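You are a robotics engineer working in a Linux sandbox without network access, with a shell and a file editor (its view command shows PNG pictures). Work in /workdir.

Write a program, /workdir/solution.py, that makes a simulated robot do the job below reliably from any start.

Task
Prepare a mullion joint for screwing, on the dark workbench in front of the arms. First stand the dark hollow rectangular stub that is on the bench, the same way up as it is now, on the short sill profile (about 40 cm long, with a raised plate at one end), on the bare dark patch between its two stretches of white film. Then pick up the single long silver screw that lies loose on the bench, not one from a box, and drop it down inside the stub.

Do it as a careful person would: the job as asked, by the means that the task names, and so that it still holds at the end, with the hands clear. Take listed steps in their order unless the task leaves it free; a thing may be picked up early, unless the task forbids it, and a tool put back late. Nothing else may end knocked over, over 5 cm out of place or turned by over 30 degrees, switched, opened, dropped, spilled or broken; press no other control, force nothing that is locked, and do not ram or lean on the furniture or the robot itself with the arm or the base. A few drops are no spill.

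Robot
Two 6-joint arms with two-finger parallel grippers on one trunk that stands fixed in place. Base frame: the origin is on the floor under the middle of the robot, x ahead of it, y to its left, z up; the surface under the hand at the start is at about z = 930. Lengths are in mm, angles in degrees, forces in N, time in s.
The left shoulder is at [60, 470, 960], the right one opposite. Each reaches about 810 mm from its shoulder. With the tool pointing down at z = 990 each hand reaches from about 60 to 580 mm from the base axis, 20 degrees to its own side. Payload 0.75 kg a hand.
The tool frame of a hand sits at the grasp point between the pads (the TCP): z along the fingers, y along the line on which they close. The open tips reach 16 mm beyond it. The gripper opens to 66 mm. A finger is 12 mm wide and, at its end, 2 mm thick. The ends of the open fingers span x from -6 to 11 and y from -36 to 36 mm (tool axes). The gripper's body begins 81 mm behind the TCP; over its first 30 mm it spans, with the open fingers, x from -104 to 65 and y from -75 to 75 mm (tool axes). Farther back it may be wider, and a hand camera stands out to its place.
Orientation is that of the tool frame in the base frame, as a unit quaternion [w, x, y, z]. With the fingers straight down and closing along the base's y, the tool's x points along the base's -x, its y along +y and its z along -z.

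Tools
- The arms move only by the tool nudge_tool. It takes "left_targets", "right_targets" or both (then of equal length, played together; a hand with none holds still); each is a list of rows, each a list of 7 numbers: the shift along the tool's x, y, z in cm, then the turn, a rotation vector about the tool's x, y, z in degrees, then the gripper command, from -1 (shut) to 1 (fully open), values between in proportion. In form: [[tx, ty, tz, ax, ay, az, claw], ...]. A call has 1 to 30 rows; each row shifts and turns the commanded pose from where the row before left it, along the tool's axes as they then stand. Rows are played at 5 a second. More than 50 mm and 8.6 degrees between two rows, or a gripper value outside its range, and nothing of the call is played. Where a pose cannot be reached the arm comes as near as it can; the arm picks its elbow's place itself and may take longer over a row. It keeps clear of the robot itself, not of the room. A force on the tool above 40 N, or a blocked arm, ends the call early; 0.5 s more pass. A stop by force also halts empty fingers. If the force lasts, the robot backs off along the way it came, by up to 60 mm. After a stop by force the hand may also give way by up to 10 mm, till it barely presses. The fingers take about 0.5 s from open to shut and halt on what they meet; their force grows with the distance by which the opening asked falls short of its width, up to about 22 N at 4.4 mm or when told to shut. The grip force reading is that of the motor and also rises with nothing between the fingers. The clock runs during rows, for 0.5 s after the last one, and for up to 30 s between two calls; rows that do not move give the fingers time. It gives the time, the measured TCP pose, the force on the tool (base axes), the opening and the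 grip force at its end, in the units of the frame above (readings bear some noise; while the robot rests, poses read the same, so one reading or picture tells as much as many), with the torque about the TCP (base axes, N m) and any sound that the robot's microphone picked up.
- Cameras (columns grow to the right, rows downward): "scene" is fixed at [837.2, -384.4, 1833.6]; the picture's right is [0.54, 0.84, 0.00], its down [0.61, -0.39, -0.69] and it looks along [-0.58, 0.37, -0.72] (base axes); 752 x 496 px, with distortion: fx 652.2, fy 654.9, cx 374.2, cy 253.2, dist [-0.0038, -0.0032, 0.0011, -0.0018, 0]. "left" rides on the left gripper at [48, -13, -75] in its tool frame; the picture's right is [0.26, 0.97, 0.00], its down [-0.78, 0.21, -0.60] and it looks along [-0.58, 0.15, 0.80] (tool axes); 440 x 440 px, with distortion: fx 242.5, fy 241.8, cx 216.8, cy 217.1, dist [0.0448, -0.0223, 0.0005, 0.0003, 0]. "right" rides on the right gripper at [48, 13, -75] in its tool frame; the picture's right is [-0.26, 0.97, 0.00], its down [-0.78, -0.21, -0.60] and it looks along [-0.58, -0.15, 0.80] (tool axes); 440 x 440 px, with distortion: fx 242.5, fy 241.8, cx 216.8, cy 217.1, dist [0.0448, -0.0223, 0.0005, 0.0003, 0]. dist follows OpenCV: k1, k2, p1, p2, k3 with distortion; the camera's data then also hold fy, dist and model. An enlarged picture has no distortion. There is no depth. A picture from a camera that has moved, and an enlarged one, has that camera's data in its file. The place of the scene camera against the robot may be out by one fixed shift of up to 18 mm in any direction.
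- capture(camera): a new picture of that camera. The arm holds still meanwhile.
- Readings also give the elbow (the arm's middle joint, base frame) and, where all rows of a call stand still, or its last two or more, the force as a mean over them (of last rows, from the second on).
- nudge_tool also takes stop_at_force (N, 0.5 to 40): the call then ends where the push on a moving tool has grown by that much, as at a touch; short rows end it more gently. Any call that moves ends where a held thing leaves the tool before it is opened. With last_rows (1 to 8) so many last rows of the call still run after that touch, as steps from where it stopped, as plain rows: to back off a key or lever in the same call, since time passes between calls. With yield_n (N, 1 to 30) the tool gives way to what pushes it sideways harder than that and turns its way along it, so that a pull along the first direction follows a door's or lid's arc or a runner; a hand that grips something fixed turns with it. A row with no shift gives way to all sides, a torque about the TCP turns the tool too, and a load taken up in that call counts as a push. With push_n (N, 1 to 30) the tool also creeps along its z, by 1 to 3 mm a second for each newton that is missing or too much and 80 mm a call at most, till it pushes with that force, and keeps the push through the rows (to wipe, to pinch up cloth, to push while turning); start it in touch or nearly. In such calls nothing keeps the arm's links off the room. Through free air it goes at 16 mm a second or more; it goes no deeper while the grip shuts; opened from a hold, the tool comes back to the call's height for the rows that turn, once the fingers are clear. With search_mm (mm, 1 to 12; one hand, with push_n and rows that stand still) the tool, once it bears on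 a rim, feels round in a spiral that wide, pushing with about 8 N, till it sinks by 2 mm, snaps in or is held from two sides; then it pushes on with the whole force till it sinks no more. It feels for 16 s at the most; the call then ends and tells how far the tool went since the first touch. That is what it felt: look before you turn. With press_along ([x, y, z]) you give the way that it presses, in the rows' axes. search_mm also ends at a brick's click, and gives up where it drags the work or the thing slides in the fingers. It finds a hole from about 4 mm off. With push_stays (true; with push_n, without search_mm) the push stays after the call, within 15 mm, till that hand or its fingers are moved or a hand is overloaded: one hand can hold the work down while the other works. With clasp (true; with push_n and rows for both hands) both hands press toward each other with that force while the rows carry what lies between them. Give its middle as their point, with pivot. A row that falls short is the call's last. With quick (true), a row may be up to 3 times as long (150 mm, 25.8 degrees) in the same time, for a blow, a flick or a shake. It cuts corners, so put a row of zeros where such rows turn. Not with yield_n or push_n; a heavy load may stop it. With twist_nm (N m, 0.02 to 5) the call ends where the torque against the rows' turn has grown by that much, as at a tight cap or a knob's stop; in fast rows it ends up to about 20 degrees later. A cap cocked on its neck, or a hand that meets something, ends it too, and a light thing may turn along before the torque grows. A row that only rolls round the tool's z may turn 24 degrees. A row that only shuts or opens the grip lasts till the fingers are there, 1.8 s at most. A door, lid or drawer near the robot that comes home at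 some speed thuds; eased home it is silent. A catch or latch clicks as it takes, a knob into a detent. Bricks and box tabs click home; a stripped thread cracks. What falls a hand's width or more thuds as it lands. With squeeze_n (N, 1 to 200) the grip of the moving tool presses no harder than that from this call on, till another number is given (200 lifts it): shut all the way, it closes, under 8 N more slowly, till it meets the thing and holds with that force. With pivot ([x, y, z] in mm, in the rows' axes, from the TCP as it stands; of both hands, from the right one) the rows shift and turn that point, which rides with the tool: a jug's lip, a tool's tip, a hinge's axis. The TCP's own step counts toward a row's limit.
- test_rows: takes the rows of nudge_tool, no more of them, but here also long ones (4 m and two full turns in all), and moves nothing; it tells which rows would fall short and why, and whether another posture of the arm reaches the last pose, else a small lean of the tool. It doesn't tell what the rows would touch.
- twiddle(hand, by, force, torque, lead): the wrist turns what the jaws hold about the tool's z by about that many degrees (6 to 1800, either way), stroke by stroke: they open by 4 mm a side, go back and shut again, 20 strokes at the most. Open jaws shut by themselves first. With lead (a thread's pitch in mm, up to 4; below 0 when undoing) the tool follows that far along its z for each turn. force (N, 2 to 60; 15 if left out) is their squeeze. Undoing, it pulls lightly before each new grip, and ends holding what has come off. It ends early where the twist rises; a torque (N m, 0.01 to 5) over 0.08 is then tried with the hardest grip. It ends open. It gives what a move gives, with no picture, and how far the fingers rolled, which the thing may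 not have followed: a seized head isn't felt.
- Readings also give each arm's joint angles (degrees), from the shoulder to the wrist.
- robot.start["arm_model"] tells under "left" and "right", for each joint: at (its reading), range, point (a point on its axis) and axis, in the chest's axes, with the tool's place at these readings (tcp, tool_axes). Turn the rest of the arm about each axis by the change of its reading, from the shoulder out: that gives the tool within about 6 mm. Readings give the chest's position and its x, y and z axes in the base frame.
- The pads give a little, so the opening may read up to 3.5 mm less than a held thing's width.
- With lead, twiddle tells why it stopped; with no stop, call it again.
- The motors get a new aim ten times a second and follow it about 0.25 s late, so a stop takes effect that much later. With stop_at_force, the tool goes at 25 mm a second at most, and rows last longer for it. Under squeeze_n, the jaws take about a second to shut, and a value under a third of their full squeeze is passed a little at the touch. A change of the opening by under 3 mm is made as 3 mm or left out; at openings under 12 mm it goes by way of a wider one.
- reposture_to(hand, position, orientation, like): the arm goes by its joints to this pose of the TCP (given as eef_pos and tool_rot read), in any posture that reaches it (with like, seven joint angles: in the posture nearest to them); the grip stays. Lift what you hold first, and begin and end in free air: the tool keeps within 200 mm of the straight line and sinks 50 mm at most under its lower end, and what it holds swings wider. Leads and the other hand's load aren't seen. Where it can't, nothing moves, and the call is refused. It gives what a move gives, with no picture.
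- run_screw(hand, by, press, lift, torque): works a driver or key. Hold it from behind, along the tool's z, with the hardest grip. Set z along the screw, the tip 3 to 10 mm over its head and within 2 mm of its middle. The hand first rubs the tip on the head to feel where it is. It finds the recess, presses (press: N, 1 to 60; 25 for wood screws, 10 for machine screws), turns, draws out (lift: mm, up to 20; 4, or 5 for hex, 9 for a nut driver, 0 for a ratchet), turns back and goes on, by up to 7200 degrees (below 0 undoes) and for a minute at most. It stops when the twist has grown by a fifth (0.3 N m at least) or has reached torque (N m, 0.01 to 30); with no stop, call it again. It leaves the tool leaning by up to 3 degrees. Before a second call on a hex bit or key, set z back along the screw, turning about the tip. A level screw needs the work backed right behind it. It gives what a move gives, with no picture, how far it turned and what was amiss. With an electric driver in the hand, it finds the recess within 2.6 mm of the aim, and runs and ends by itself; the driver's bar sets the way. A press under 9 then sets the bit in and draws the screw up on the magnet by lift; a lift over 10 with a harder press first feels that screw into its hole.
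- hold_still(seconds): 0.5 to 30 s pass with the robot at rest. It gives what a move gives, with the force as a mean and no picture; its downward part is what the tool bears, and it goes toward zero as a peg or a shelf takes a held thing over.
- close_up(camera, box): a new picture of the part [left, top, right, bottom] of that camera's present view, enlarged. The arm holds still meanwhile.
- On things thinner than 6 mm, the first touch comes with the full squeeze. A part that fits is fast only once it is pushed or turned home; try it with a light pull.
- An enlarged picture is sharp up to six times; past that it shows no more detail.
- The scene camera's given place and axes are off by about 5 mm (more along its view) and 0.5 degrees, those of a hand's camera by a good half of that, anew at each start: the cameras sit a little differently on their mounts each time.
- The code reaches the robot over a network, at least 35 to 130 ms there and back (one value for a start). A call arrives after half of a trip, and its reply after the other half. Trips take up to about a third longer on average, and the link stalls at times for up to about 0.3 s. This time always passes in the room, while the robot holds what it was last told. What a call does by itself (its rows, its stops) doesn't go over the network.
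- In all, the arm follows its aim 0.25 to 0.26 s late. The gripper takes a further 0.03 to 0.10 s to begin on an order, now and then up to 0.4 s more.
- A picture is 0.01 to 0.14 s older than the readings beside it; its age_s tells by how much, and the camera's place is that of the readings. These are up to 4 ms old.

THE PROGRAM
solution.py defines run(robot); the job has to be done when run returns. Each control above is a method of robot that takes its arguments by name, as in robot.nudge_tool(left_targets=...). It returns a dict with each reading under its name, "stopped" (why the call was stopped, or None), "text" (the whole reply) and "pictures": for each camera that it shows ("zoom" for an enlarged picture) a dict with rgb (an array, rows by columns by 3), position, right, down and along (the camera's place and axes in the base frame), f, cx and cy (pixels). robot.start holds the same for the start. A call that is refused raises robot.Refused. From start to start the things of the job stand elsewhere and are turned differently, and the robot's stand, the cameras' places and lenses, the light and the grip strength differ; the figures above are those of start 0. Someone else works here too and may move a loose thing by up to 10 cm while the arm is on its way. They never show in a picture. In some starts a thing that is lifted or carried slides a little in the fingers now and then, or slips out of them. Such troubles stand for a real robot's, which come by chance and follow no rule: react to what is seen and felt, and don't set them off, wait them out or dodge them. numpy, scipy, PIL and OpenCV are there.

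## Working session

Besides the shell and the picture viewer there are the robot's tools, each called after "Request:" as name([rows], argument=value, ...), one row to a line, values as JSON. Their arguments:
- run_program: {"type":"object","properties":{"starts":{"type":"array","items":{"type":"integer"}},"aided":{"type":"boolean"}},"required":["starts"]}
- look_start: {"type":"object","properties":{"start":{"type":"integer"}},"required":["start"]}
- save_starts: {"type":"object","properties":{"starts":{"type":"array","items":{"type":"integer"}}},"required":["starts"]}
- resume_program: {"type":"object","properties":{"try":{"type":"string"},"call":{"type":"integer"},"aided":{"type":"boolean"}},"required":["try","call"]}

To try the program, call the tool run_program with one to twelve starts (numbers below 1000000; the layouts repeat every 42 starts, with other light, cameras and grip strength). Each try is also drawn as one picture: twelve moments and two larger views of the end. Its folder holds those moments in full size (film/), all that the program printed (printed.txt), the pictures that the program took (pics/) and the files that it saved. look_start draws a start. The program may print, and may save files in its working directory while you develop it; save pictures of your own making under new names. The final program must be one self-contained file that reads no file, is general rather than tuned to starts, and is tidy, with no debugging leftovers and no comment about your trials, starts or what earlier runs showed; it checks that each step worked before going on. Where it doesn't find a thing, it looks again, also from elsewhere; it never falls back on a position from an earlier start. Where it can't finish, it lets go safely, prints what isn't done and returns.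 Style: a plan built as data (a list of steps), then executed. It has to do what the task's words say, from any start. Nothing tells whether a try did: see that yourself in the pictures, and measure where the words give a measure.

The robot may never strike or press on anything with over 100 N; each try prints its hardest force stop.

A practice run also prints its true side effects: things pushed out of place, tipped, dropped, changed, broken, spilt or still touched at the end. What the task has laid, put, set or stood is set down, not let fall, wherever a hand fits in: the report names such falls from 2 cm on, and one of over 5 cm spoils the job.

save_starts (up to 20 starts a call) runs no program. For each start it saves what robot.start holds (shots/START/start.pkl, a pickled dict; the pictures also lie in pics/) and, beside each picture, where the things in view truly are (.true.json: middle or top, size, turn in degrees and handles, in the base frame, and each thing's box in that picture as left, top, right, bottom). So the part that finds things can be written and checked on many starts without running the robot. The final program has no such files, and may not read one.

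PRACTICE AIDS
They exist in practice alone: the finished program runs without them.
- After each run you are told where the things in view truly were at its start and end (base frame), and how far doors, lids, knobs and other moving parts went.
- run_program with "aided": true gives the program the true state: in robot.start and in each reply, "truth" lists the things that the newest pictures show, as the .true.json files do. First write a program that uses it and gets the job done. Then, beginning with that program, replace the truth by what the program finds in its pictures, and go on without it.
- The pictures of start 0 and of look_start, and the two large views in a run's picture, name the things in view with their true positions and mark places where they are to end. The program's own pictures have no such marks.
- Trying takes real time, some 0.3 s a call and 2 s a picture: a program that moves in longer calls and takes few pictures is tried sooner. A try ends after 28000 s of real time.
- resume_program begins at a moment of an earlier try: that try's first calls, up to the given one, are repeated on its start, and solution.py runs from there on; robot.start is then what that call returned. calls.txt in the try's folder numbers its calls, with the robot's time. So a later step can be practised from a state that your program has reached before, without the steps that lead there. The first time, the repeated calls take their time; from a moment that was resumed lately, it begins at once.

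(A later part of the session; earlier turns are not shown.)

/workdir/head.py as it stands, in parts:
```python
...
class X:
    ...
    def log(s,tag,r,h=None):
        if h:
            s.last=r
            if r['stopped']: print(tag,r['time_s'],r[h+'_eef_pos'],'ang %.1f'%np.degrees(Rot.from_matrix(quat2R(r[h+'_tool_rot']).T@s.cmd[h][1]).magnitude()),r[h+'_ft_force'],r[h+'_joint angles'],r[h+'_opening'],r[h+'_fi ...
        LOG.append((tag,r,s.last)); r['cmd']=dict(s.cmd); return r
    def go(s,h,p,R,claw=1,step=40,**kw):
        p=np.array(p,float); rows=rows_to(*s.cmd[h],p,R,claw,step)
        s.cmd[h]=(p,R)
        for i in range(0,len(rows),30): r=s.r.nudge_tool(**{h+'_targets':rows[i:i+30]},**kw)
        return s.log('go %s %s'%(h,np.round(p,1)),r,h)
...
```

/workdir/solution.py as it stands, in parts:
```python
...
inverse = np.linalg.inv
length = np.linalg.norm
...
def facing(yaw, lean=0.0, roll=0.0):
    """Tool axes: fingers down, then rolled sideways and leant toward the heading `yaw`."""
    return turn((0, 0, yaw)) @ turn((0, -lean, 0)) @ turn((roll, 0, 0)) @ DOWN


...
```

View /workdir/v/rough.png

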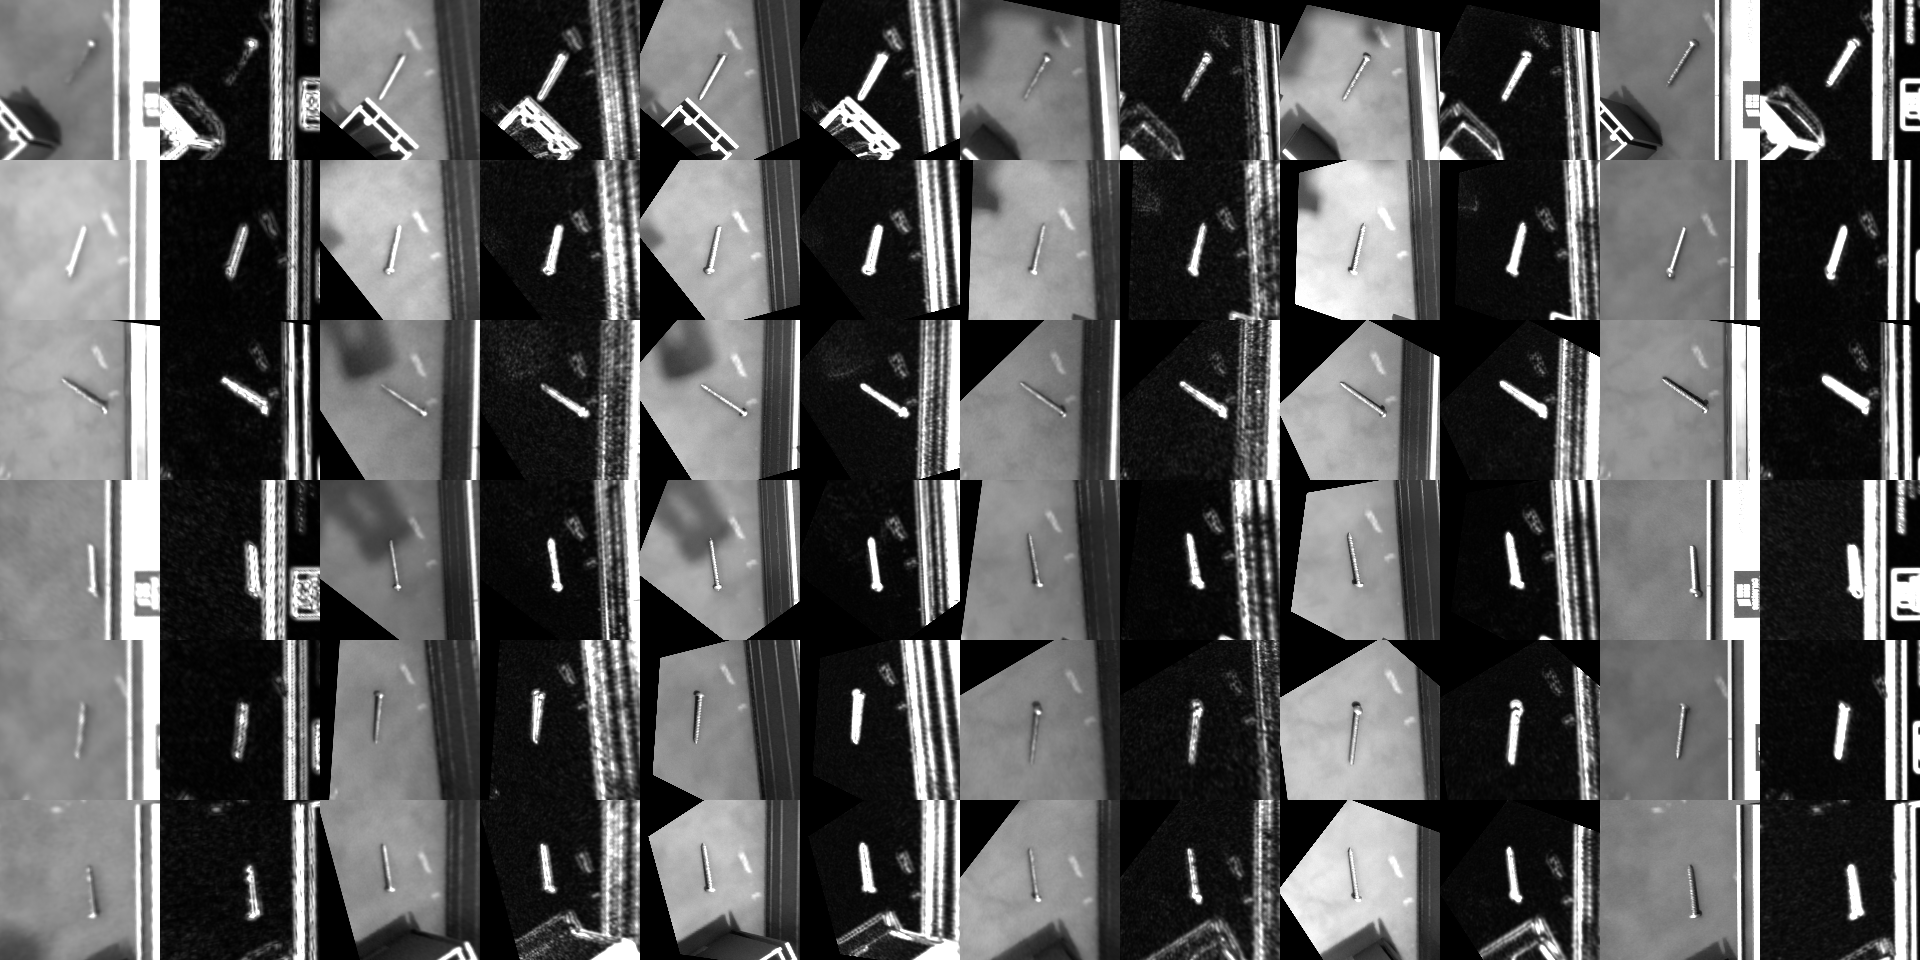

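```bash
cd /workdir; cp -r src src_old; cat > src/a_base.py <<'E'
"""Stands the mullion stub on the sill's bare patch and drops the long screw into it.

Lengths are in mm and angles in degrees. A pose is a 4 x 4 matrix in the base frame.
"""
from collections import Counter, namedtuple
from itertools import product

import cv2
import numpy as np
from numpy.linalg import inv as inverse, norm as length
from scipy.spatial.transform import Rotation

# ---------------------------------------------------------------- geometry


def pose(position=(0, 0, 0), rotation=np.eye(3)):
    matrix = np.eye(4)
    matrix[:3, :3], matrix[:3, 3] = rotation, position
    return matrix


def turn(vector):
    """Rotation matrix of a rotation vector."""
    return cv2.Rodrigues(np.radians(np.asarray(vector, float)))[0]


def motion(numbers):
    """Pose of a shift followed by a rotation vector."""
    return pose(numbers[:3], turn(numbers[3:]))


def gap(start, end):
    """The motion from one pose to another, in the axes of the first."""
    step = inverse(start) @ end
    return np.r_[step[:3, 3], np.degrees(Rotation.from_matrix(step[:3, :3]).as_rotvec())]


def flat_pose(x, y, z, yaw):
    return pose((x, y, z), turn((0, 0, yaw)))


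def raised(matrix, height):
    return pose((0, 0, height)) @ matrix


def yaw_of(matrix):
    return np.degrees(np.arctan2(matrix[1, 0], matrix[0, 0]))


def wrap(angle, period=360):
    return (angle + period / 2) % period - period / 2


def apply(matrix, points):
    """Points moved by a pose, or by each of a stack of poses."""
    return np.asarray(points, float) @ np.swapaxes(matrix[..., :3, :3], -1, -2) + matrix[..., None, :3, 3]


def box_points(low, high, spacing=1000):
    """Points on the faces of a box; only its corners unless a spacing is given."""
    ticks = [np.linspace(a, b, 1 + int(np.ceil((b - a) / spacing))) for a, b in zip(low, high)]
    points = np.array(list(product(*ticks)))
    return points[((points == low) | (points == high)).any(axis=1)]


def box_distance(points, low, high):
    """Distance of points from a box, below zero inside it."""
    beyond = np.maximum(np.subtract(low, points), np.subtract(points, high))
    return length(np.maximum(beyond, 0), axis=-1) + np.minimum(beyond.max(axis=-1), 0)


def slope_of(function, numbers):
    """The Jacobian of a function, with one column for each number."""
    value = function(numbers)
    return np.array([function(numbers + 0.01 * unit) - value for unit in np.eye(len(numbers))]).T / 0.01
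E
cat > src/b_view.py <<'E'


# ---------------------------------------------------------------- pictures


def camera_pose(picture):
    axes = np.array([picture["right"], picture["down"], picture["along"]], float).T
    return pose(picture["position"], Rotation.from_matrix(axes).as_matrix())


def blur(image, sigma):
    return cv2.GaussianBlur(image, (0, 0), sigma)


def lookup(image, pixels):
    """Bilinear samples of an image at an array of pixels; 0 outside it."""
    if pixels.ndim == 2:
        return lookup(image, pixels[None])[0]
    grid = np.clip(pixels, -9999, 9999).astype(np.float32)
    return cv2.remap(image, grid[..., 0], grid[..., 1], cv2.INTER_LINEAR)


class View:
    """An undistorted picture, where it was taken from, and which pixels are usable."""

    def __init__(self, camera, picture):
        self.camera = camera
        self.pose = self.told = camera_pose(picture)
        self.focal = np.array([picture["f"], picture.get("fy", picture["f"])], float)
        self.centre = np.array([picture["cx"], picture["cy"]], float)
        self.gray = blur(np.asarray(picture["rgb"], np.float32).mean(axis=2), 0.6)
        self.clear = np.ones_like(self.gray)
        if picture.get("dist") is not None:
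            lens = np.diag([*self.focal, 1.0])
            lens[:2, 2] = self.centre
            maps = cv2.initUndistortRectifyMap(lens, np.array(picture["dist"], float), None, lens,
                                               self.gray.shape[::-1], cv2.CV_32FC1)
            self.gray = cv2.remap(self.gray, *maps, cv2.INTER_CUBIC, borderMode=cv2.BORDER_REPLICATE)
            self.clear = cv2.remap(self.clear, *maps, cv2.INTER_NEAREST)

    def project(self, points):
        local = (np.asarray(points, float) - self.pose[:3, 3]) @ self.pose[:3, :3]
        return local[..., :2] / np.maximum(local[..., 2:], 1e-3) * self.focal + self.centre

    def scale(self, point):
        """Pixels to the mm at that point."""
        return self.focal[0] / length(self.pose[:3, 3] - point)

    def sees(self, points):
        return lookup(self.clear, self.project(points)) > 0.99

    def without(self, shapes):
        """This view with the outlines of convex sets of points marked as unusable."""
        view = copy(self)
        view.clear = self.clear.copy()
        for points in shapes:
            ahead = points[(points - self.pose[:3, 3]) @ self.pose[:3, 2] > 5]
            if len(ahead) >= 3:
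                hull = cv2.convexHull(np.clip(self.project(ahead), -9999, 9999).astype(np.int32))
                cv2.fillConvexPoly(view.clear, hull, 0)
                cv2.polylines(view.clear, [hull], True, 0, 5)
        return view

    def from_above(self, image, area, z, step):
        """The level plane at z inside area (x0, y0, x1, y1): columns along x, rows along y."""
        x, y = np.meshgrid(np.arange(area[0], area[2], step), np.arange(area[1], area[3], step))
        pixels = self.project(np.stack([x, y, np.full(x.shape, z)], axis=-1))
        return lookup(image, pixels), lookup(self.clear, pixels) > 0.99


Sighting = namedtuple("Sighting", "relative noise seen agrees")


class Outline:
    """Points along a thing's straight edges.

    A line is (start, end, across, width). With a width it is a bright stripe; with none
    it is a step that gets brighter in the direction `across`.
    """

    def __init__(self, lines, spacing):
        rows = []
        for number, (start, end, across, width) in enumerate(lines):
            start, end = np.array(start, float), np.array(end, float)
            count = max(2, round(length(end - start) / spacing))
            for share in (np.arange(count) + 0.5) / count:
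                rows.append([*(start + share * (end - start)),
                             *((end - start) / length(end - start)), *across, width, number])
        rows = np.array(rows)
        self.points, self.along, self.across = rows[:, 0:3], rows[:, 3:6], rows[:, 6:9]
        self.width, self.line = rows[:, 9], rows[:, 10].astype(int)

    def pixels(self, view, where, shift=0):
        return view.project(apply(where, self.points + shift))

    def measure(self, view, where, reach):
        """Per point: the edge's normal in the picture, how far off it was found, and its contrast."""
        pixels = self.pixels(view, where)
        along = self.pixels(view, where, self.along) - pixels
        normal = along[:, ::-1] * (1, -1) / (length(along, axis=1, keepdims=True) + 1e-9)
        scale = np.sum((self.pixels(view, where, self.across) - pixels) * normal, axis=1)
        normal *= np.where(scale < 0, -1, 1)[:, None]
        half = np.where(self.width > 0, np.maximum(np.abs(scale) * self.width / 2, 1.1), 0)[:, None]
        offsets = np.linspace(-reach, reach, 1 + 2 * int(min(4 * reach, 20 + reach)))

        def profile(image, shift):
            return lookup(image, pixels[:, None] + (offsets + shift)[..., None] * normal[:, None])

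        rise = np.maximum(profile(view.gray, 1 - half) - profile(view.gray, -1 - half), 0)
        fall = np.maximum(profile(view.gray, half - 1) - profile(view.gray, half + 1), 0)
        response = np.where(half > 0, np.sqrt(rise * fall), rise)
        usable = np.minimum(profile(view.clear, -1 - half), profile(view.clear, half + 1)) > 0.99
        best = np.argmax(response * usable * (1 - 0.5 * (offsets / reach) ** 2), axis=1)
        contrast = response[np.arange(len(best)), best]
        return normal, offsets[best], np.where(usable[:, len(offsets) // 2], contrast, np.nan)

    def slope(self, view, place, numbers, normal):
        return slope_of(lambda n: np.sum(self.pixels(view, place(n)) * normal, axis=1), numbers)

    def fit(self, view, place, numbers, reach):
        """Adjusts the numbers of place(numbers) -> pose, each about 1 in size, to the picture."""
        for reach in [*np.geomspace(max(reach, 2), 2, 8), 2, 2]:
            normal, offset, contrast = self.measure(view, place(numbers), reach)
            contrast = np.nan_to_num(contrast)
            if np.count_nonzero(contrast) < 12:
                break
            weight = np.minimum(contrast / np.median(contrast[contrast > 0]), 1) ** 2
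            slope, change = self.slope(view, place, numbers, normal), np.zeros(len(numbers))
            for scale in (reach, 0.5 * reach, 0.25 * reach):
                trust = weight / (1 + ((offset - slope @ change) / scale) ** 2) ** 2 / (0.1 + scale ** 2)
                change = np.linalg.solve((slope.T * trust) @ slope + np.eye(len(numbers)),
                                         (slope.T * trust) @ offset - numbers)
            numbers = numbers + change
        return numbers

    def sighting(self, view, where, least_contrast):
        """Which points are in view, which lie on their edges, and how well they fix the pose."""
        normal, offset, contrast = self.measure(view, where, 3)
        agrees = (np.abs(offset) <= 1) & (np.nan_to_num(contrast) > least_contrast)
        slope = self.slope(view, lambda n: where @ motion(n), np.zeros(6), normal)[agrees]
        relative = inverse(view.pose) @ where
        depth = np.r_[0.004 * inverse(relative)[:3, 3], 0, 0, 0]
        noise = (inverse(slope.T @ slope / 2 + 1e-4 * np.eye(6))
                 + np.diag([0.5, 0.5, 0.5, 0.2, 0.2, 0.2]) ** 2 + np.outer(depth, depth))
        return Sighting(relative, noise, ~np.isnan(contrast), agrees)

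    def sight(self, view, guess, doubt):
        """The best sighting near a guessed pose whose error has the covariance `doubt`."""
        root = np.linalg.cholesky(doubt)

        def place(numbers):
            return guess @ motion(root @ numbers)

        sightings = []
        for reach in (18, 7):
            numbers = self.fit(view, place, np.zeros(6), reach * view.scale(guess[:3, 3]))
            sightings.append(self.sighting(view, place(numbers), 12))
        return max(sightings, key=support)


def support(sighting):
    return sighting.agrees.sum() - 0.25 * sighting.seen.sum()


def agreement(sighting):
    return sighting.agrees.sum() / max(sighting.seen.sum(), 1)
E
sed -i 's/^from itertools import product/from copy import copy\nfrom itertools import product/' src/a_base.py
cat > src/c_find.py <<'E'


# ---------------------------------------------------------------- the things of the job

BENCH = 930.0
SILL_TOP = BENCH + 45
WORK_AREA = (200, -520, 850, 620)

# The sill's frame lies on top, amid the bare patch, with x toward the plate.
PATCH = (59.5, 48.0)
FILM_SPANS = ((-321.0, -PATCH[0]), (PATCH[0], 97.0))
SILL_BOX = ((-322, -63, -45), (135, 63, 0))
PLATE_BOX = ((97, -63, -45), (135, 63, 52))

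# The stub's frame lies amid its upper cut face, with x along it.
STUB_HEIGHT, STUB_WIDTH = 50.0, 54.0
STUB_BOX = ((-58.5, -27, -STUB_HEIGHT), (58.5, 27, 0))
BORE_BOX = ((-48, -24, -2 * STUB_HEIGHT), (44, 24, STUB_HEIGHT))

# The screw's frame lies amid its shaft, with x along it.
SCREW_LENGTH, SCREW_WIDTH, SCREW_LEVEL = 54.0, 4.8, 3.5
SCREW_BOX = ((-27, -4.5, -SCREW_LEVEL), (27, 4.5, 4.5))


def stripe(x0, y0, x1, y1, width):
    return (x0, y0, 0), (x1, y1, 0), (0, 1, 0) if y0 == y1 else (1, 0, 0), width


def border(x0, y0, x1, y1, brighter):
    return (x0, y0, 0), (x1, y1, 0), (*brighter, 0), 0


RIM = Outline([stripe(-51.9, -10, -51.9, 10, 2.3), stripe(48.1, -9, 48.1, 9, 2.3),
               stripe(57.6, -26, 57.6, 26, 2.8)]
              + [line for s in (1, -1) for line in (
                  stripe(-58, 25.8 * s, 50, 25.8 * s, 2.3), stripe(-58.1, 15.3 * s, -58.1, 23.4 * s, 2.0),
                  stripe(-51.9, 18.3 * s, -51.9, 23.4 * s, 2.3), stripe(48.1, 18.3 * s, 48.1, 23.4 * s, 2.3))],
              2.0)

# The first two lines are the ends of the bare patch.
FILM = Outline([border(x, -46, x, 46, (side, 0))
                for x, side in ((-PATCH[0], -1), (PATCH[0], 1), (FILM_SPANS[0][0], 1))]
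               + [border(x0 + 2, PATCH[1] * s, x1 - 2, PATCH[1] * s, (0, -s))
                  for x0, x1 in FILM_SPANS for s in (1, -1)], 4.0)


def area_round(point, radius):
    return point[0] - radius, point[1] - radius, point[0] + radius, point[1] + radius


def best_matches(feature, template, yaws, area, z, step, count):
    """The level poses at which a square template, drawn along x, best fits a view from above."""
    middle = ((len(template) - 1) / 2,) * 2
    scores = np.array([cv2.filter2D(
        feature.astype(np.float32), -1,
        cv2.warpAffine(template.astype(np.float32), cv2.getRotationMatrix2D(middle, -yaw, 1), template.shape),
        borderType=cv2.BORDER_CONSTANT) for yaw in yaws])
    score, found = scores.max(axis=0), []
    while len(found) < count and score.max() > 0:
        row, column = np.unravel_index(np.argmax(score), score.shape)
        found.append(flat_pose(area[0] + column * step, area[1] + row * step, z,
                               yaws[np.argmax(scores[:, row, column])]))
        cv2.circle(score, (int(column), int(row)), int(22 / step), 0, -1)
    return found


def stub_guesses(view, area, z):
    """Places that show thin bright lines laid out like the stub's cut face."""
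    size = 2 * int(1.5 + 4 * view.focal[0] / max(view.pose[2, 3] - z, 60)) + 1
    thin = cv2.morphologyEx(view.gray, cv2.MORPH_TOPHAT, np.ones((size, size), np.uint8))
    lines, clear = view.from_above(np.clip(thin / 70, 0, 1), area, z, 1)
    template = np.zeros((81, 81))
    for x, y, _ in np.vstack([RIM.points, -RIM.points]):
        template[round(40 + y / 2), round(40 + x / 2)] = 1
    return best_matches(blur(lines * clear, 0.8)[::2, ::2], blur(template, 1.2) - blur(template, 4),
                        range(0, 180, 6), area, z, 2, 3)


def sill_guesses(view, area, z):
    """Places that show a long and a short bright stretch with a dark one between them."""
    gray, clear = view.from_above(view.gray, area, z, 3)
    if not clear.any():
        return []
    bright = (np.clip(gray / (np.median(gray[clear]) + 1) - 1, 0, 0.7) - 0.3) * clear
    x, y = np.meshgrid(*[np.arange(-360, 361, 6)] * 2)
    within = np.abs(y) < PATCH[1]
    template = -0.6 * ((np.abs(y) < PATCH[1] + 30) & (x > -350) & (x < 125))
    template[within & (np.abs(x) < PATCH[0])] = -1.5
    for (x0, x1), weight in zip(FILM_SPANS, (1, 2.5)):
        template[within & (x > x0) & (x < x1)] = weight
    return best_matches(blur(bright, 0.8)[::2, ::2], template, range(0, 360, 5), area, z, 6, 3)


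def shows_rim(sighting):
    return sighting.seen.mean() > 0.4 and agreement(sighting) > 0.8


def shows_film(sighting):
    return sighting.agrees.sum() > 45 and agreement(sighting) > 0.85


def shows_patch(sighting):
    return shows_film(sighting) and all(sighting.agrees[FILM.line == end].mean() > 0.5 for end in (0, 1))


def screws_in(view, area, z):
    """(score, pose) of lone bars of sharp, fine texture that are as long as the screw."""
    scale = view.scale(((area[0] + area[2]) / 2, (area[1] + area[3]) / 2, z))
    shade = np.log(np.maximum(view.gray, 0) + 15)
    fine = np.abs(blur(shade, max(0.3, 0.3 * scale)) - blur(shade, max(1.0, 1.5 * scale)))
    rough, clear = view.from_above(blur(fine, max(0.5, 0.8 * scale)), area, z, 1)
    if not clear.any():
        return []
    rough = np.clip((rough - 2 * np.median(rough[clear])) / 0.06, 0, 1) * clear
    along, across = np.meshgrid(np.arange(-42, 43), np.arange(-42, 43))
    shaft = (np.abs(along) <= 22) & (np.abs(across) <= 2)
    flanks = (np.abs(along) <= 26) & (np.abs(np.abs(across) - 11) <= 2)
    ends = (np.abs(np.abs(along) - 38) <= 3) & (np.abs(across) <= 3)
    near = (np.abs(along) <= 35) & (np.abs(across) <= 7)
    template = shaft / shaft.sum() - flanks / flanks.sum() - ends / ends.sum()

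    def cut_out(image, where):
        points = apply(where, np.stack([along, across, 0 * along], axis=-1))
        return lookup(image.astype(np.float32), points[..., :2] - area[:2])

    found = []
    for where in best_matches(rough[::2, ::2], template[::2, ::2], range(0, 180, 6), area, z, 2, 4):
        for _ in range(3):
            weight = (cut_out(rough, where) * near) ** 2 + 1e-9
            tilt, offset = np.polyfit(along[near], across[near], 1, w=np.sqrt(weight[near]))
            filled = np.minimum(weight.sum(axis=0) / 2, 1)
            where = where @ flat_pose(np.average(along[0], weights=filled), offset, 0,
                                      np.degrees(np.arctan(tilt)))
        texture = cut_out(rough + 0.3 * ~clear, where)
        thirds = np.array_split(texture[shaft].reshape(5, -1).mean(axis=0), 3)
        score = min(third.mean() for third in thirds) - texture[flanks].mean() - texture[ends].mean()
        if abs(filled.sum() - SCREW_LENGTH - 2) < 10:
            found.append((score, where))
    return sorted(found, key=lambda entry: -entry[0])
E
cat > src/d_kin.py <<'E'


# ---------------------------------------------------------------- the hand and its reach

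DOWN = np.diag([-1.0, 1.0, -1.0])
WIDE_OPEN = 66.0

# A finger's cuts from its tip to its slide: z, least x, most x, thickness.
FINGER = np.array([(16.5, -3, 7, 2.5), (6, -6, 11, 5), (-10, -13, 16, 11), (-30, -21, 24, 17),
                   (-50, -27, 31, 24), (-75, -25, 25, 24)], float)
HAND_BODY = np.vstack([box_points((-32, -76, -105), (32, 76, -75), 26),
                       box_points((35, -30, -105), (66, 30, -68), 20),
                       box_points((-104, -24, -135), (-50, 24, -95), 30)])

# The dark outline of the open fingers, as a hand's camera sees it.
FINGER_EDGES = Outline([line for s in (1, -1) for line in (
    ((5.5, 33.55 * s, 17.6), (-2.0, 33.55 * s, 17.6), (0, -s, 1), 0),
    ((-3.0, 33.8 * s, 16.5), (-16.3, 37.4 * s, -21.4), (-1, -0.5 * s, 0), 0),
    ((7.0, 35.7 * s, 16.5), (12.5, 48.4 * s, -11.4), (1, 0, 0.3), 0))], 1.5)
E
sed -i 's/(5.5, 33.55 \* s, 17.6), (-2.0, 33.55 \* s, 17.6)/(5.5, 33.8 * s, 16.5), (-2.0, 33.8 * s, 16.5)/' src/d_kin.py
cat >> src/d_kin.py <<'E'


def facing(yaw, lean=0.0, roll=0.0):
    """Tool axes: fingers down, then rolled sideways and leant toward the heading `yaw`."""
    return turn((0, 0, yaw)) @ turn((0, -lean, 0)) @ turn((roll, 0, 0)) @ DOWN


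def angles_of(tool):
    return Rotation.from_matrix(tool[:3, :3] @ DOWN).as_euler("ZYX", degrees=True) * (1, -1, 1)


def finger_points(opening, side, margin=0):
    """Points on one finger in the tool frame."""
    depths = np.r_[FINGER[0, 0] + margin, np.arange(10, -76, -8.5)]
    low, high, thick = (np.interp(-depths, -FINGER[:, 0], FINGER[:, k]) for k in (1, 2, 3))
    return np.array([(x, side * (opening / 2 + y), z) for z, x0, x1, y1 in zip(depths, low, high, thick)
                     for x in (x0 - margin, (x0 + x1) / 2, x1 + margin) for y in (-margin, y1 + margin)])


def hand_points(opening):
    return np.vstack([finger_points(opening, 1), finger_points(opening, -1), HAND_BODY])


class Linkage:
    """The arm's six joints: base, shoulder, elbow, forearm roll, wrist bend and wrist roll."""

    def __init__(self, model, chest):
        points = np.array(model["point"], float)
        self.shoulder = points[1] + chest
        self.upper, self.fore = length(points[3] - points[1]), length(points[5] - points[3])
        self.hand = length(np.array(model["tcp"]) - points[5])

    def heading(self, point):
        return np.degrees(np.arctan2(point[1] - self.shoulder[1], point[0] - self.shoulder[0]))

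    def wrist(self, tool):
        """The wrist's place, from the shoulder."""
        return tool[..., :3, 3] - self.hand * tool[..., :3, 2] - self.shoulder

    def spare(self, tool):
        """How much farther the wrist could still go out."""
        return self.upper + self.fore - length(self.wrist(tool), axis=-1)

    def tool(self, joints):
        base, shoulder, elbow, roll, bend, spin = joints
        return (pose(self.shoulder, turn((0, 0, base)) @ turn((0, shoulder, 0)))
                @ pose((0, 0, self.upper), turn((0, elbow, 0)))
                @ pose((0, 0, self.fore), turn((0, 0, roll)) @ turn((0, bend, 0)) @ turn((0, 0, spin)))
                @ pose((0, 0, self.hand)))

    def joints(self, tool):
        """The joint angles for a tool pose, or for each of a stack of them."""
        x, y, z = np.moveaxis(self.wrist(tool), -1, 0)
        cosine = (x * x + y * y + z * z - self.upper ** 2 - self.fore ** 2) / (2 * self.upper * self.fore)
        base, elbow = np.arctan2(y, x), np.arccos(np.clip(cosine, -1, 1))
        shoulder = np.arctan2(np.hypot(x, y), z) - np.arctan2(self.fore * np.sin(elbow),
                                                              self.upper + self.fore * np.cos(elbow))
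        forearm = Rotation.from_euler("ZY", np.stack([base, shoulder + elbow], axis=-1)).as_matrix()
        rest = np.swapaxes(forearm, -1, -2) @ tool[..., :3, :3]
        return np.degrees(np.stack([base, shoulder, elbow, np.arctan2(rest[..., 1, 2], rest[..., 0, 2]),
                                    np.arccos(np.clip(rest[..., 2, 2], -1, 1)),
                                    np.arctan2(rest[..., 2, 1], -rest[..., 2, 0])], axis=-1))


# ---------------------------------------------------------------- what is known, and how surely


class Belief:
    """A Kalman filter over all that the pictures measure.

    An arm has the errors of its six joint readings and the shift of its camera; the scene
    camera has the error of its pose; the sill and the stub have x, y and yaw.
    """

    ARM = (1.2, 0.7, 0.8, 3.0, 2.0, 2.5, 3.0, 3.0, 3.5)
    THING = (100.0, 100.0, 30.0)
    SPREADS = {"left": ARM, "right": ARM, "scene": (10, 10, 10, 0.5, 0.5, 0.5), "sill": THING, "stub": THING}
    MOST_SURPRISE = 30

    def __init__(self):
        sizes = [len(spread) for spread in self.SPREADS.values()]
        self.slots = {name: slice(end - size, end) for name, size, end in zip(self.SPREADS, sizes, np.cumsum(sizes))}
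        self.mean = np.zeros(sum(sizes))
        self.covariance = np.diag(np.concatenate(list(self.SPREADS.values())) ** 2)

    def parts(self, numbers=None):
        return {name: (self.mean if numbers is None else numbers)[slot] for name, slot in self.slots.items()}

    def forget(self, name, rough_value):
        slot = self.slots[name]
        self.mean[slot] = rough_value
        self.covariance[slot, :] = self.covariance[:, slot] = 0
        self.covariance[slot, slot] = np.diag(self.SPREADS[name]) ** 2

    def doubt(self, function):
        """The covariance of function(parts)."""
        slope = slope_of(lambda numbers: function(self.parts(numbers)), self.mean)
        return slope @ self.covariance @ slope.T

    def learn(self, misfit, noise):
        """Takes in that misfit(parts) is zero but for noise, unless that is too unlikely."""
        mean = self.mean
        for _ in range(2):
            slope = slope_of(lambda numbers: misfit(self.parts(numbers)), mean)
            surprise = misfit(self.parts(mean)) + slope @ (self.mean - mean)
            trust = inverse(slope @ self.covariance @ slope.T + noise)
            gain = self.covariance @ slope.T @ trust
            mean = self.mean - gain @ surprise
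        if surprise @ trust @ surprise > self.MOST_SURPRISE:
            return False
        keep = np.eye(len(mean)) - gain @ slope
        self.mean, self.covariance = mean, keep @ self.covariance @ keep.T + gain @ noise @ gain.T
        return True
E
cat > dev.py <<'E'
import glob
exec(''.join(open(f).read() for f in sorted(glob.glob('src/[a-h]_*.py'))))
import pickle,json,time
np.set_printoptions(suppress=True,precision=1,linewidth=200)
def quat2R(q): return Rotation.from_quat([q[1],q[2],q[3],q[0]]).as_matrix()
def reading(r,h): return pose(r[h+'_eef_pos'],quat2R(r[h+'_tool_rot']))
def save(f,im): cv2.imwrite(f,np.clip(im,0,255).astype(np.uint8)[...,::-1] if im.ndim==3 else np.clip(im,0,255).astype(np.uint8))
E
python -c "import dev"
```

```text
(no output)
```

```bash
cd /workdir; cat > src/e_arm.py <<'E'


# ---------------------------------------------------------------- moving an arm


class Setback(Exception):
    """Something did not go as it should; the step is begun again with a fresh look."""


def backed_off(tool, share=1.0):
    """The pose from which the hand comes in to a tool pose, or a share of the way to it."""
    return raised(tool, 45 * share) @ pose((0, 0, -35 * share))


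class Arm:
    """Moves the hand to true poses, allowing for its readings' errors and its joints' friction."""

    LONGEST_ROW = (45.0, 8.0)
    NO_LOAD = np.empty((0, 3))

    def __init__(self, robot, side, belief):
        self.robot, self.side, self.belief = robot, side, belief
        self.linkage = Linkage(robot.start["arm_model"][side], robot.start["chest position"])
        self.read(robot.start)
        self.mount = inverse(self.reading) @ camera_pose(robot.start["pictures"][side])
        self.aim, self.grip, self.load = self.reading, WIDE_OPEN, self.NO_LOAD
        self.target = self.linkage.joints(self.reading)
        self.way = np.ones(6, int)
        self.learnt_lag = np.zeros((3, 6))

    def read(self, reply):
        w, x, y, z = reply[f"{self.side}_tool_rot"]
        self.reading = pose(reply[f"{self.side}_eef_pos"], Rotation.from_quat([x, y, z, w]).as_matrix())
        self.opening = reply[f"{self.side}_opening"]

    def tool(self, reading=None, parts=None):
        """Where the hand truly is at a reading."""
        joints = self.linkage.joints(self.reading if reading is None else reading)
        return self.linkage.tool(joints + (parts or self.belief.parts())[self.side][:6])

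    def points(self):
        return np.vstack([hand_points(max(self.opening, self.grip)), self.load])

    def strain(self, tools):
        """How awkward each pose is for the joints; infinite where they should not go."""
        spare = self.linkage.spare(tools)
        roll, bend, spin = np.moveaxis(np.abs(self.linkage.joints(tools))[..., 3:], -1, 0)
        cost = 50 / np.maximum(spare, 1) + (roll / 80) ** 2 + (spin / 100) ** 2 + np.maximum(40 - bend, 0) / 8
        possible = (spare > 7) & (bend > 20) & (bend < 120) & (roll < 150) & (spin < 160)
        return np.where(possible, cost, np.inf)

    def path(self, start, goal, pace):
        """Poses about `pace` apart; the wrist keeps within reach and never rolls past its ends."""
        def numbers(tool):
            wrist = self.linkage.wrist(tool)
            yaw, lean, roll = angles_of(tool)
            heading = np.degrees(np.arctan2(wrist[1], wrist[0]))
            return np.array([*wrist[:2], tool[2, 3], heading + wrap(yaw - heading), lean, roll])

        first, last = numbers(start), numbers(goal)
        count = max(length(goal[:3, 3] - start[:3, 3]), 5 * length((last - first)[3:])) / pace
        poses, reach = [], self.linkage.upper + self.linkage.fore - 4
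        for x, y, z, *angles in np.linspace(first, last, int(count) + 2)[1:]:
            tool = pose((0, 0, z), facing(*angles))
            height = self.linkage.wrist(tool)[2]
            within = min(1, np.sqrt(max(reach ** 2 - height ** 2, 0)) / np.hypot(x, y))
            tool[:2, 3] = self.linkage.shoulder[:2] + within * np.array([x, y]) + self.linkage.hand * tool[:2, 2]
            poses.append(tool)
        return poses

    def lag(self):
        """How far each joint comes to rest from its aim, moving the way it now does."""
        reach = length(self.linkage.wrist(self.linkage.tool(self.target))[:2])
        sag = np.array([0, 0.0012 * reach, 0.25, 0, 0, 0])
        friction = np.array([0.12, 0.0025 * reach, 0.45, 0.2, 0.2, 0.25])
        return sag - self.way * friction + self.learnt_lag[self.way, range(6)]

    def rows_to(self, aim):
        whole = gap(self.aim, aim)
        count = int(max(length(whole[:3]) / self.LONGEST_ROW[0], length(whole[3:]) / self.LONGEST_ROW[1])) + 1
        stations = [self.aim @ motion(whole * k / count) for k in range(count + 1)]
        self.aim = aim
        return [[*map(float, gap(a, b) / (10, 10, 10, 1, 1, 1)), 2 * self.grip / WIDE_OPEN - 1]
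                for a, b in zip(stations, stations[1:])]

    def play(self, rows):
        for first in range(0, len(rows), 30):
            reply = self.robot.nudge_tool(**{f"{self.side}_targets": rows[first:first + 30]})
            self.read(reply)
            if reply["stopped"]:
                self.aim, self.target = self.reading, self.linkage.joints(self.reading)
                raise Setback(reply["stopped"])

    def follow(self, poses, turn_back=True):
        """Plays poses with each joint's aim led ahead by its lag."""
        rows, settled = [], self.target
        for tool in poses:
            self.target = self.linkage.joints(tool) - self.belief.parts()[self.side][:6]
            moves = turn_back & (np.abs(self.target - settled) > 0.1)
            self.way = np.where(moves, np.sign(self.target - settled), self.way).astype(int)
            settled = np.where(moves, self.target, settled)
            rows += self.rows_to(self.linkage.tool(self.target - self.lag()))
        self.play(rows)

    def move(self, poses, within=np.inf):
        """Follows poses through free air, then corrects till the last is met that closely."""
        for _ in range(5):
            self.target = self.linkage.joints(self.reading)
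            self.follow(poses)
            error = self.linkage.joints(self.reading) - self.target
            self.learnt_lag[self.way, range(6)] += 0.5 * np.clip(error, -1, 1)
            poses = poses[-1:]
            if length((self.tool()[:3, 3] - poses[0][:3, 3]) * (1, 1, 0.4)) < within:
                return

    def move_to(self, goal, pace, within=np.inf):
        self.move(self.path(self.tool(), goal, pace), within)

    def touch_down(self, goal):
        """Sinks by small steps till the hand stays behind; tells how far above `goal` that was."""
        height = self.tool()[2, 3] - goal[2, 3]
        for wanted in np.arange(height - 4, -32, -4):
            self.follow([raised(goal, wanted)])
            before, height = height, self.tool()[2, 3] - goal[2, 3]
            if before - height < 1 and height - wanted > 8:
                self.follow([raised(goal, height - 3)], turn_back=False)
                return height
        raise Setback("the hand met nothing on its way down")

    def set_grip(self, opening):
        if opening != self.grip:
            self.grip = opening
            self.play(self.rows_to(self.aim))
E
cat > src/f_world.py <<'E'


# ---------------------------------------------------------------- keeping track of the things


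class Workplace:
    """The arms, the cameras, and where the things were last seen."""

    def __init__(self, robot):
        self.robot, self.belief = robot, Belief()
        self.arms = {side: Arm(robot, side, self.belief) for side in ("left", "right")}
        self.finger_pictures = {side: [] for side in self.arms}
        self.known, self.screw = set(), None

    def floor_at(self, point):
        """The height of the bench, or of the sill where that lies under the point."""
        if "sill" in self.known:
            on_top = apply(inverse(self.where("sill")), [(point[0], point[1], SILL_TOP - 1)])
            if box_distance(on_top, *SILL_BOX)[0] < 0:
                return SILL_TOP
        return BENCH

    def where(self, name, parts=None):
        if name == "screw":
            return self.screw
        x, y, yaw = (parts or self.belief.parts())[name]
        return flat_pose(x, y, SILL_TOP if name == "sill" else self.floor_at((x, y)) + STUB_HEIGHT, yaw)

    def clearance(self, tools, points):
        """For each tool pose, how near points that ride with the tool come to the sill and the stub."""
        least = apply(tools, HAND_BODY)[..., 2].min(axis=-1) - BENCH
        if "sill" in self.known:
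            local = apply(inverse(self.where("sill")) @ tools, points)
            apart = np.minimum(box_distance(local, *SILL_BOX), box_distance(local, *PLATE_BOX))
            least = np.minimum(least, apart.min(axis=-1))
        if "stub" in self.known:
            local = apply(inverse(self.where("stub")) @ tools, points)
            apart = np.maximum(box_distance(local, *STUB_BOX), -box_distance(local, *BORE_BOX))
            least = np.minimum(least, apart.min(axis=-1))
        return least

    def camera(self, view, parts=None):
        """Where a view was truly taken from."""
        parts = parts or self.belief.parts()
        if view.camera == "scene":
            return view.told @ motion(parts["scene"])
        arm = self.arms[view.camera]
        return arm.tool(view.told @ inverse(arm.mount), parts) @ pose(parts[arm.side][6:]) @ arm.mount

    def unhidden(self, view, *things):
        """The view from its best known pose, without the hands and the named things."""
        view.pose = self.camera(view)
        shapes = []
        for arm in self.arms.values():
            if view.camera == arm.side:
                shapes += [apply(arm.tool(), finger_points(arm.opening, side, 1)) for side in (1, -1)]
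            else:
                shapes.append(apply(arm.tool(), np.vstack([arm.points(), (0, 0, -230)])))
        for thing, frame, box in (("sill", "sill", SILL_BOX), ("plate", "sill", PLATE_BOX), ("stub", "stub", STUB_BOX)):
            if thing in things and frame in self.known:
                shapes.append(apply(self.where(frame), box_points(*box)))
        return view.without(shapes)

    def calibrate_mount(self, view):
        """Finds a hand camera's shift from the open fingers in the mean of its pictures."""
        arm, pictures = self.arms[view.camera], self.finger_pictures[view.camera]
        if arm.opening < WIDE_OPEN - 1:
            return
        pictures.append(40 * np.log(np.maximum(view.gray, 0) + 10))
        view = copy(view)
        view.pose, view.gray = arm.mount, np.mean(pictures, axis=0)
        shift = 4 * FINGER_EDGES.fit(view, lambda numbers: pose(-4 * numbers), np.zeros(3), 24)
        if agreement(FINGER_EDGES.sighting(view, pose(-shift), 6)) > 0.85:
            self.belief.learn(lambda parts: parts[arm.side][6:] - shift - (0, 0, 1.1), 0.5 ** 2 * np.eye(3))

    def best_sighting(self, view, outline, guesses):
        """The best sighting near any of the guesses that are in view, or None."""
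        sightings = []
        for guess in guesses:
            if view.sees(apply(guess, outline.points)).mean() > 0.15:
                doubt = self.belief.doubt(
                    lambda parts: gap(guess, view.pose @ inverse(self.camera(view, parts)) @ guess))
                sightings.append(outline.sight(view, guess, doubt + np.diag([10, 10, 1.5, 0.5, 0.5, 4]) ** 2))
        return max(sightings, key=support, default=None)

    def record(self, view, name, sighting, may_have_moved):
        def misfit(parts):
            return gap(sighting.relative, inverse(self.camera(view, parts)) @ self.where(name, parts))

        if name in self.known and self.belief.learn(misfit, sighting.noise):
            return True
        if not may_have_moved:
            return False
        seen = view.pose @ sighting.relative
        self.known.discard(name)
        self.belief.forget(name, (*seen[:2, 3], yaw_of(seen)))
        if self.belief.learn(misfit, sighting.noise):
            self.known.add(name)
        return name in self.known

    def spot_sill(self, view, area=None):
        """Looks for the sill where it is expected, or in an area; tells whether it was seen."""
        view = self.unhidden(view, "plate", "stub")
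        guesses = sill_guesses(view, area, SILL_TOP) if area else [self.where("sill")]
        sighting = self.best_sighting(view, FILM, guesses)
        return bool(sighting and (shows_patch(sighting) if area else shows_film(sighting))
                    and self.record(view, "sill", sighting, shows_patch(sighting)))

    def spot_stub(self, view, area=None):
        """Looks for the stub where it is expected, or in an area; tells whether it was seen."""
        view = self.unhidden(view)
        guesses = [guess for floor in (BENCH, SILL_TOP) for guess in stub_guesses(view, area, floor + STUB_HEIGHT)
                   if self.floor_at(guess[:2, 3]) == floor] if area else [self.where("stub")]
        sighting = self.best_sighting(
            view, RIM, [guess @ flat_pose(0, 0, 0, flip) for guess in guesses for flip in (0, 180)])
        return bool(sighting and shows_rim(sighting) and self.record(view, "stub", sighting, True))

    def study(self, view):
        """Learns from a whole picture; returns the things that it shows where they were expected."""
        if view.camera in self.arms:
            self.calibrate_mount(view)
        return {name for name, spot in (("stub", self.spot_stub), ("sill", self.spot_sill))
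                if name in self.known and spot(view)}

    def capture(self, camera):
        return View(camera, self.robot.capture(camera=camera)["pictures"][camera])

    def close_up(self, view, point, radius):
        """An enlarged picture of what lies round a point in that view, or None if it is not in it."""
        view.pose = self.camera(view)
        pixels = view.project(box_points(point - (radius, radius, 0), point + (radius, radius, 1)))
        size = view.gray.shape[::-1]
        low, high = np.clip(pixels.min(axis=0), 0, size), np.clip(pixels.max(axis=0), 0, size)
        if min(high - low) < 30:
            return None
        reply = self.robot.close_up(camera=view.camera, box=[int(edge) for edge in (*low, *high)])
        return View(view.camera, reply["pictures"]["zoom"])

    def screws_near(self, view, point, radius):
        """(score, pose) of what looks like the screw on the bench in a close-up round a point."""
        view = self.close_up(view, np.array([point[0], point[1], BENCH]), radius)
        if view is None:
            return []
        view = self.unhidden(view, "sill", "plate", "stub")
        return [(score, where) for score, where in screws_in(view, area_round(point, radius + 40), BENCH + SCREW_LEVEL)
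                if score > 0.4]
E
sed -i 's/PLATE_BOX = ((97, -63, -45)/PLATE_BOX = ((97, -63, 0)/' src/c_find.py
cat > t12.py <<'E'
from dev import *
import sys
class Fake: pass
def truth(s): return {x['name']:x for x in json.load(open(f'shots/{s}/pics/000_scene.true.json'))['things']}
for s in range(int(sys.argv[1]),int(sys.argv[2])):
    r=Fake(); r.start=pickle.load(open(f'shots/{s}/start.pkl','rb')); W=Workplace(r); g=truth(s); t0=time.time()
    V={c:View(c,p) for c,p in r.start['pictures'].items()}
    a=W.spot_sill(V['scene'],WORK_AREA); b=W.spot_stub(V['scene'],WORK_AREA); t1=time.time()
    seen=[W.study(V[c]) for c in('left','right')]; t2=time.time()
    def f(n,c,yaw):
        if n not in W.known: return '      none     '
        p=W.where(n); return '%4.0f %4.0f %6.1f'%(p[0,3]-c[0],p[1,3]-c[1],wrap(yaw_of(p)-yaw))
    st=g['grey mullion stub']; si=g['sill profile top']['top']; sc=g['long screw']
    c=screws_in(W.unhidden(V['scene'],'sill','plate','stub'),WORK_AREA,BENCH+3.5)
    print(s,f('stub',st['centre'],st['yaw']),'|',f('sill',np.array(si)+[0,21.5,0],90),'|',[''.join(sorted(x[1] for x in k)) for k in seen],[('%.2f'%a,int(length(w[:2,3]-sc['centre'][:2]))) for a,w in c],'%.1f %.1f %.1f'%(t1-t0,t2-t1,time.time()-t2))
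E
(python t12.py 0 30 > v/a.txt 2>&1 & python t12.py 30 60 > v/b.txt 2>&1; wait); cat v/a.txt v/b.txt
```

```text
0    1   -1    0.4 |    1   -2    0.3 | ['', ''] [('0.69', 4), ('0.48', 489)] 1.8 0.2 0.5
1    0   -4    0.3 |    1   -4    0.3 | ['t', ''] [('0.76', 515), ('0.74', 464)] 1.7 0.3 0.4
2    5    2   -0.1 |    6   -0   -0.3 | ['t', 'i'] [('0.95', 5)] 1.7 0.5 0.5
3    4    5   -0.6 |    5    5    0.0 | ['it', ''] [('0.88', 9)] 1.7 0.3 0.5
4    3   -5   -0.4 |    4   -8   -0.1 | ['', 'it'] [('0.75', 595)] 1.7 0.5 0.5
5   10    2    0.0 |    9   -1   -0.1 | ['it', ''] [('0.76', 548)] 1.6 0.3 0.5
6   -0    9   -0.2 |    2    6   -0.4 | ['i', ''] [('0.97', 8), ('0.95', 576), ('0.86', 413)] 1.9 0.3 0.5
7   -5   -5    0.3 |   -4   -7    0.1 | ['t', ''] [('0.61', 7), ('0.45', 161)] 1.8 0.2 0.4
8   -3   -6 -179.8 |    1   -8   -0.0 | ['it', ''] [('0.70', 503)] 1.4 0.3 0.4
9    0   -2   -0.2 |   -0   -4   -0.3 | ['t', 'it'] [('0.83', 5)] 1.5 0.5 0.5
10    4   -0    0.5 |    4   -1    0.1 | ['it', ''] [('0.95', 4)] 1.7 0.3 0.5
11   -3    4    0.4 |       none      | ['', ''] [('0.63', 375)] 1.5 0.2 0.5
12    2    0   -0.9 |       none      | ['t', ''] [('1.00', 3), ('0.84', 471)] 1.5 0.2 0.4
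13   -6   -2   -0.3 |   -4   -5   -0.3 | ['i', ''] [('0.77', 7), ('0.60', 430)] 1.6 0.3 0.5
14   -6    0    0.3 |   -7   -1    0.2 | ['i', 'it'] [('0.99', 7), ('0.88', 436)] 1.3 0.3 0.4
15    6    2    0.3 |    6    1    0.0 | ['it', ''] [('0.88', 7), ('0.80', 450)] 1.5 0.3 0.4
16    3    7   -0.7 |    2    4   -0.4 | ['t', ''] [('0.91', 592), ('0.54', 399)] 1.5 0.3 0.4
17    3    2    0.3 |    2    2    0.3 | ['it', ''] [] 1.2 0.2 0.3
18   -7  -16    0.1 |   -7  -17   -0.1 | ['', ''] [] 1.3 0.1 0.4
19   -4   -8   -0.0 |   -3  -10   -0.1 | ['', 'i'] [('0.86', 12)] 1.2 0.2 0.3
20    2    2   -0.1 |    3   -1    0.1 | ['t', ''] [('0.98', 4)] 1.1 0.2 0.3
21    2   -0    0.2 |    2   -2    0.1 | ['it', ''] [('0.71', 2)] 1.4 0.2 0.3
22   -5   -5   -0.3 |   -4   -7    0.2 | ['it', ''] [('0.63', 572), ('0.54', 752)] 1.2 0.2 0.3
23    4   -3   -0.1 |    4   -4   -0.5 | ['t', ''] [('0.69', 4), ('0.43', 457)] 1.3 0.2 0.4
24    0   -1    0.4 |       none      | ['t', ''] [('0.95', 3)] 1.3 0.2 0.5
25    5   -0    0.3 |    4   -1   -0.0 | ['it', ''] [('1.00', 538), ('0.88', 430)] 1.7 0.2 0.4
26    5   -8   -0.0 |    4   -9   -0.1 | ['', ''] [('0.89', 421), ('0.52', 614)] 1.4 0.2 0.4
27    3   -1   -0.4 |    3   -3   -0.3 | ['t', 'it'] [('0.94', 4), ('0.71', 780)] 1.2 0.3 0.4
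28   -4   -2    0.5 |   -4   -5   -0.0 | ['', 'i'] [('0.74', 4), ('0.55', 482)] 1.4 0.2 0.3
29    3    1   -0.4 |    4   -1   -0.2 | ['', 'i'] [('0.86', 761), ('0.84', 2), ('0.79', 709)] 1.1 0.1 0.3
30   -4   14   -0.8 |   -4   10   -0.4 | ['', ''] [('0.79', 12)] 1.9 0.3 0.5
31   -1   -3   -0.2 |    1   -4   -0.1 | ['', 'i'] [('0.98', 4)] 2.1 0.5 0.5
32    5   -1   -0.4 |    4   -3   -0.5 | ['i', ''] [('0.94', 584), ('0.90', 4)] 1.7 0.3 0.5
33   -1   -2   -0.2 |   -1   -3   -0.5 | ['it', ''] [('0.74', 373)] 1.6 0.3 0.5
34   -7    1    0.2 |   -6   -0    0.1 | ['', ''] [('0.97', 4)] 1.5 0.2 0.5
35   -6    4    0.0 |       none      | ['', ''] [('0.85', 6)] 1.4 0.1 0.3
36    2   -0   -0.0 |    2    0    0.4 | ['t', ''] [('0.97', 2), ('0.71', 513)] 1.1 0.2 0.3
37   -0    5    0.5 |    0    5    0.3 | ['t', ''] [('0.82', 8), ('0.75', 353), ('0.54', 398), ('0.50', 344)] 1.2 0.2 0.4
38   17    1   -0.4 |       none      | ['t', ''] [('0.87', 655), ('0.78', 743)] 1.1 0.2 0.3
39    2   -1   -0.5 |    2   -1   -0.2 | ['t', 'i'] [('0.73', 816), ('0.55', 220)] 1.2 0.3 0.4
40   -7    5   -0.1 |   -8    5    0.2 | ['', ''] [] 1.5 0.2 0.4
41   -3    4    0.2 |   -2    2    0.1 | ['i', ''] [('0.95', 3), ('0.69', 545), ('0.57', 440)] 1.7 0.3 0.4
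42    3    4    0.6 |    2    6    0.4 | ['it', ''] [('0.80', 5), ('0.79', 450)] 1.5 0.3 0.4
43   -0   -2    0.1 |    1   -3    0.1 | ['t', ''] [('0.94', 2), ('0.84', 595)] 1.5 0.3 0.4
44    5    1   -0.2 |       none      | ['t', ''] [('0.98', 6), ('0.64', 731)] 1.6 0.3 0.4
45    4   -2   -0.5 |    5   -2    0.1 | ['it', ''] [('0.86', 7)] 1.5 0.2 0.3
46   -1   -8    0.2 |       none      | ['t', 't'] [('0.76', 12), ('0.62', 645)] 1.4 0.3 0.4
47   13    9   -0.0 |   13    6   -0.1 | ['i', ''] [('0.84', 14)] 1.2 0.2 0.4
48   -1    7   -0.2 |    0    4   -0.2 | ['i', ''] [('0.77', 532), ('0.67', 652)] 1.5 0.1 0.3
49   -4    0    0.4 |   -3   -1    0.2 | ['t', ''] [('0.92', 1), ('0.76', 412), ('0.75', 519), ('0.74', 604)] 1.1 0.2 0.4
50   -2   -0    0.7 |       none      | ['t', ''] [('0.86', 547), ('0.84', 633)] 1.2 0.2 0.4
51    0   -1    0.1 |   -1   -2   -0.0 | ['it', 'it'] [('0.87', 662)] 1.4 0.4 0.3
52    3    2    0.7 |    3    2    0.4 | ['it', ''] [('0.96', 2), ('0.50', 331), ('0.45', 252)] 1.2 0.2 0.3
53  -12  -11    0.3 |       none      | ['', ''] [] 1.3 0.2 0.4
54    4    2   -0.6 |       none      | ['t', ''] [('0.97', 7)] 1.3 0.1 0.4
55   -5    1    0.3 |   -6    1    0.3 | ['i', ''] [('0.76', 3), ('0.59', 464)] 1.4 0.3 0.5
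56   -3    0  179.9 |   -4   -7   -0.1 | ['it', 'i'] [('0.98', 6)] 1.7 0.4 0.4
57    7    0    0.0 |    7   -1   -0.0 | ['it', ''] [('0.89', 7)] 1.5 0.3 0.4
58   -4    7   -0.6 |       none      | ['t', ''] [] 1.3 0.2 0.3
59   -8    0   -0.4 |   -7   -1   -0.3 | ['i', ''] [] 1.2 0.2 0.3
```

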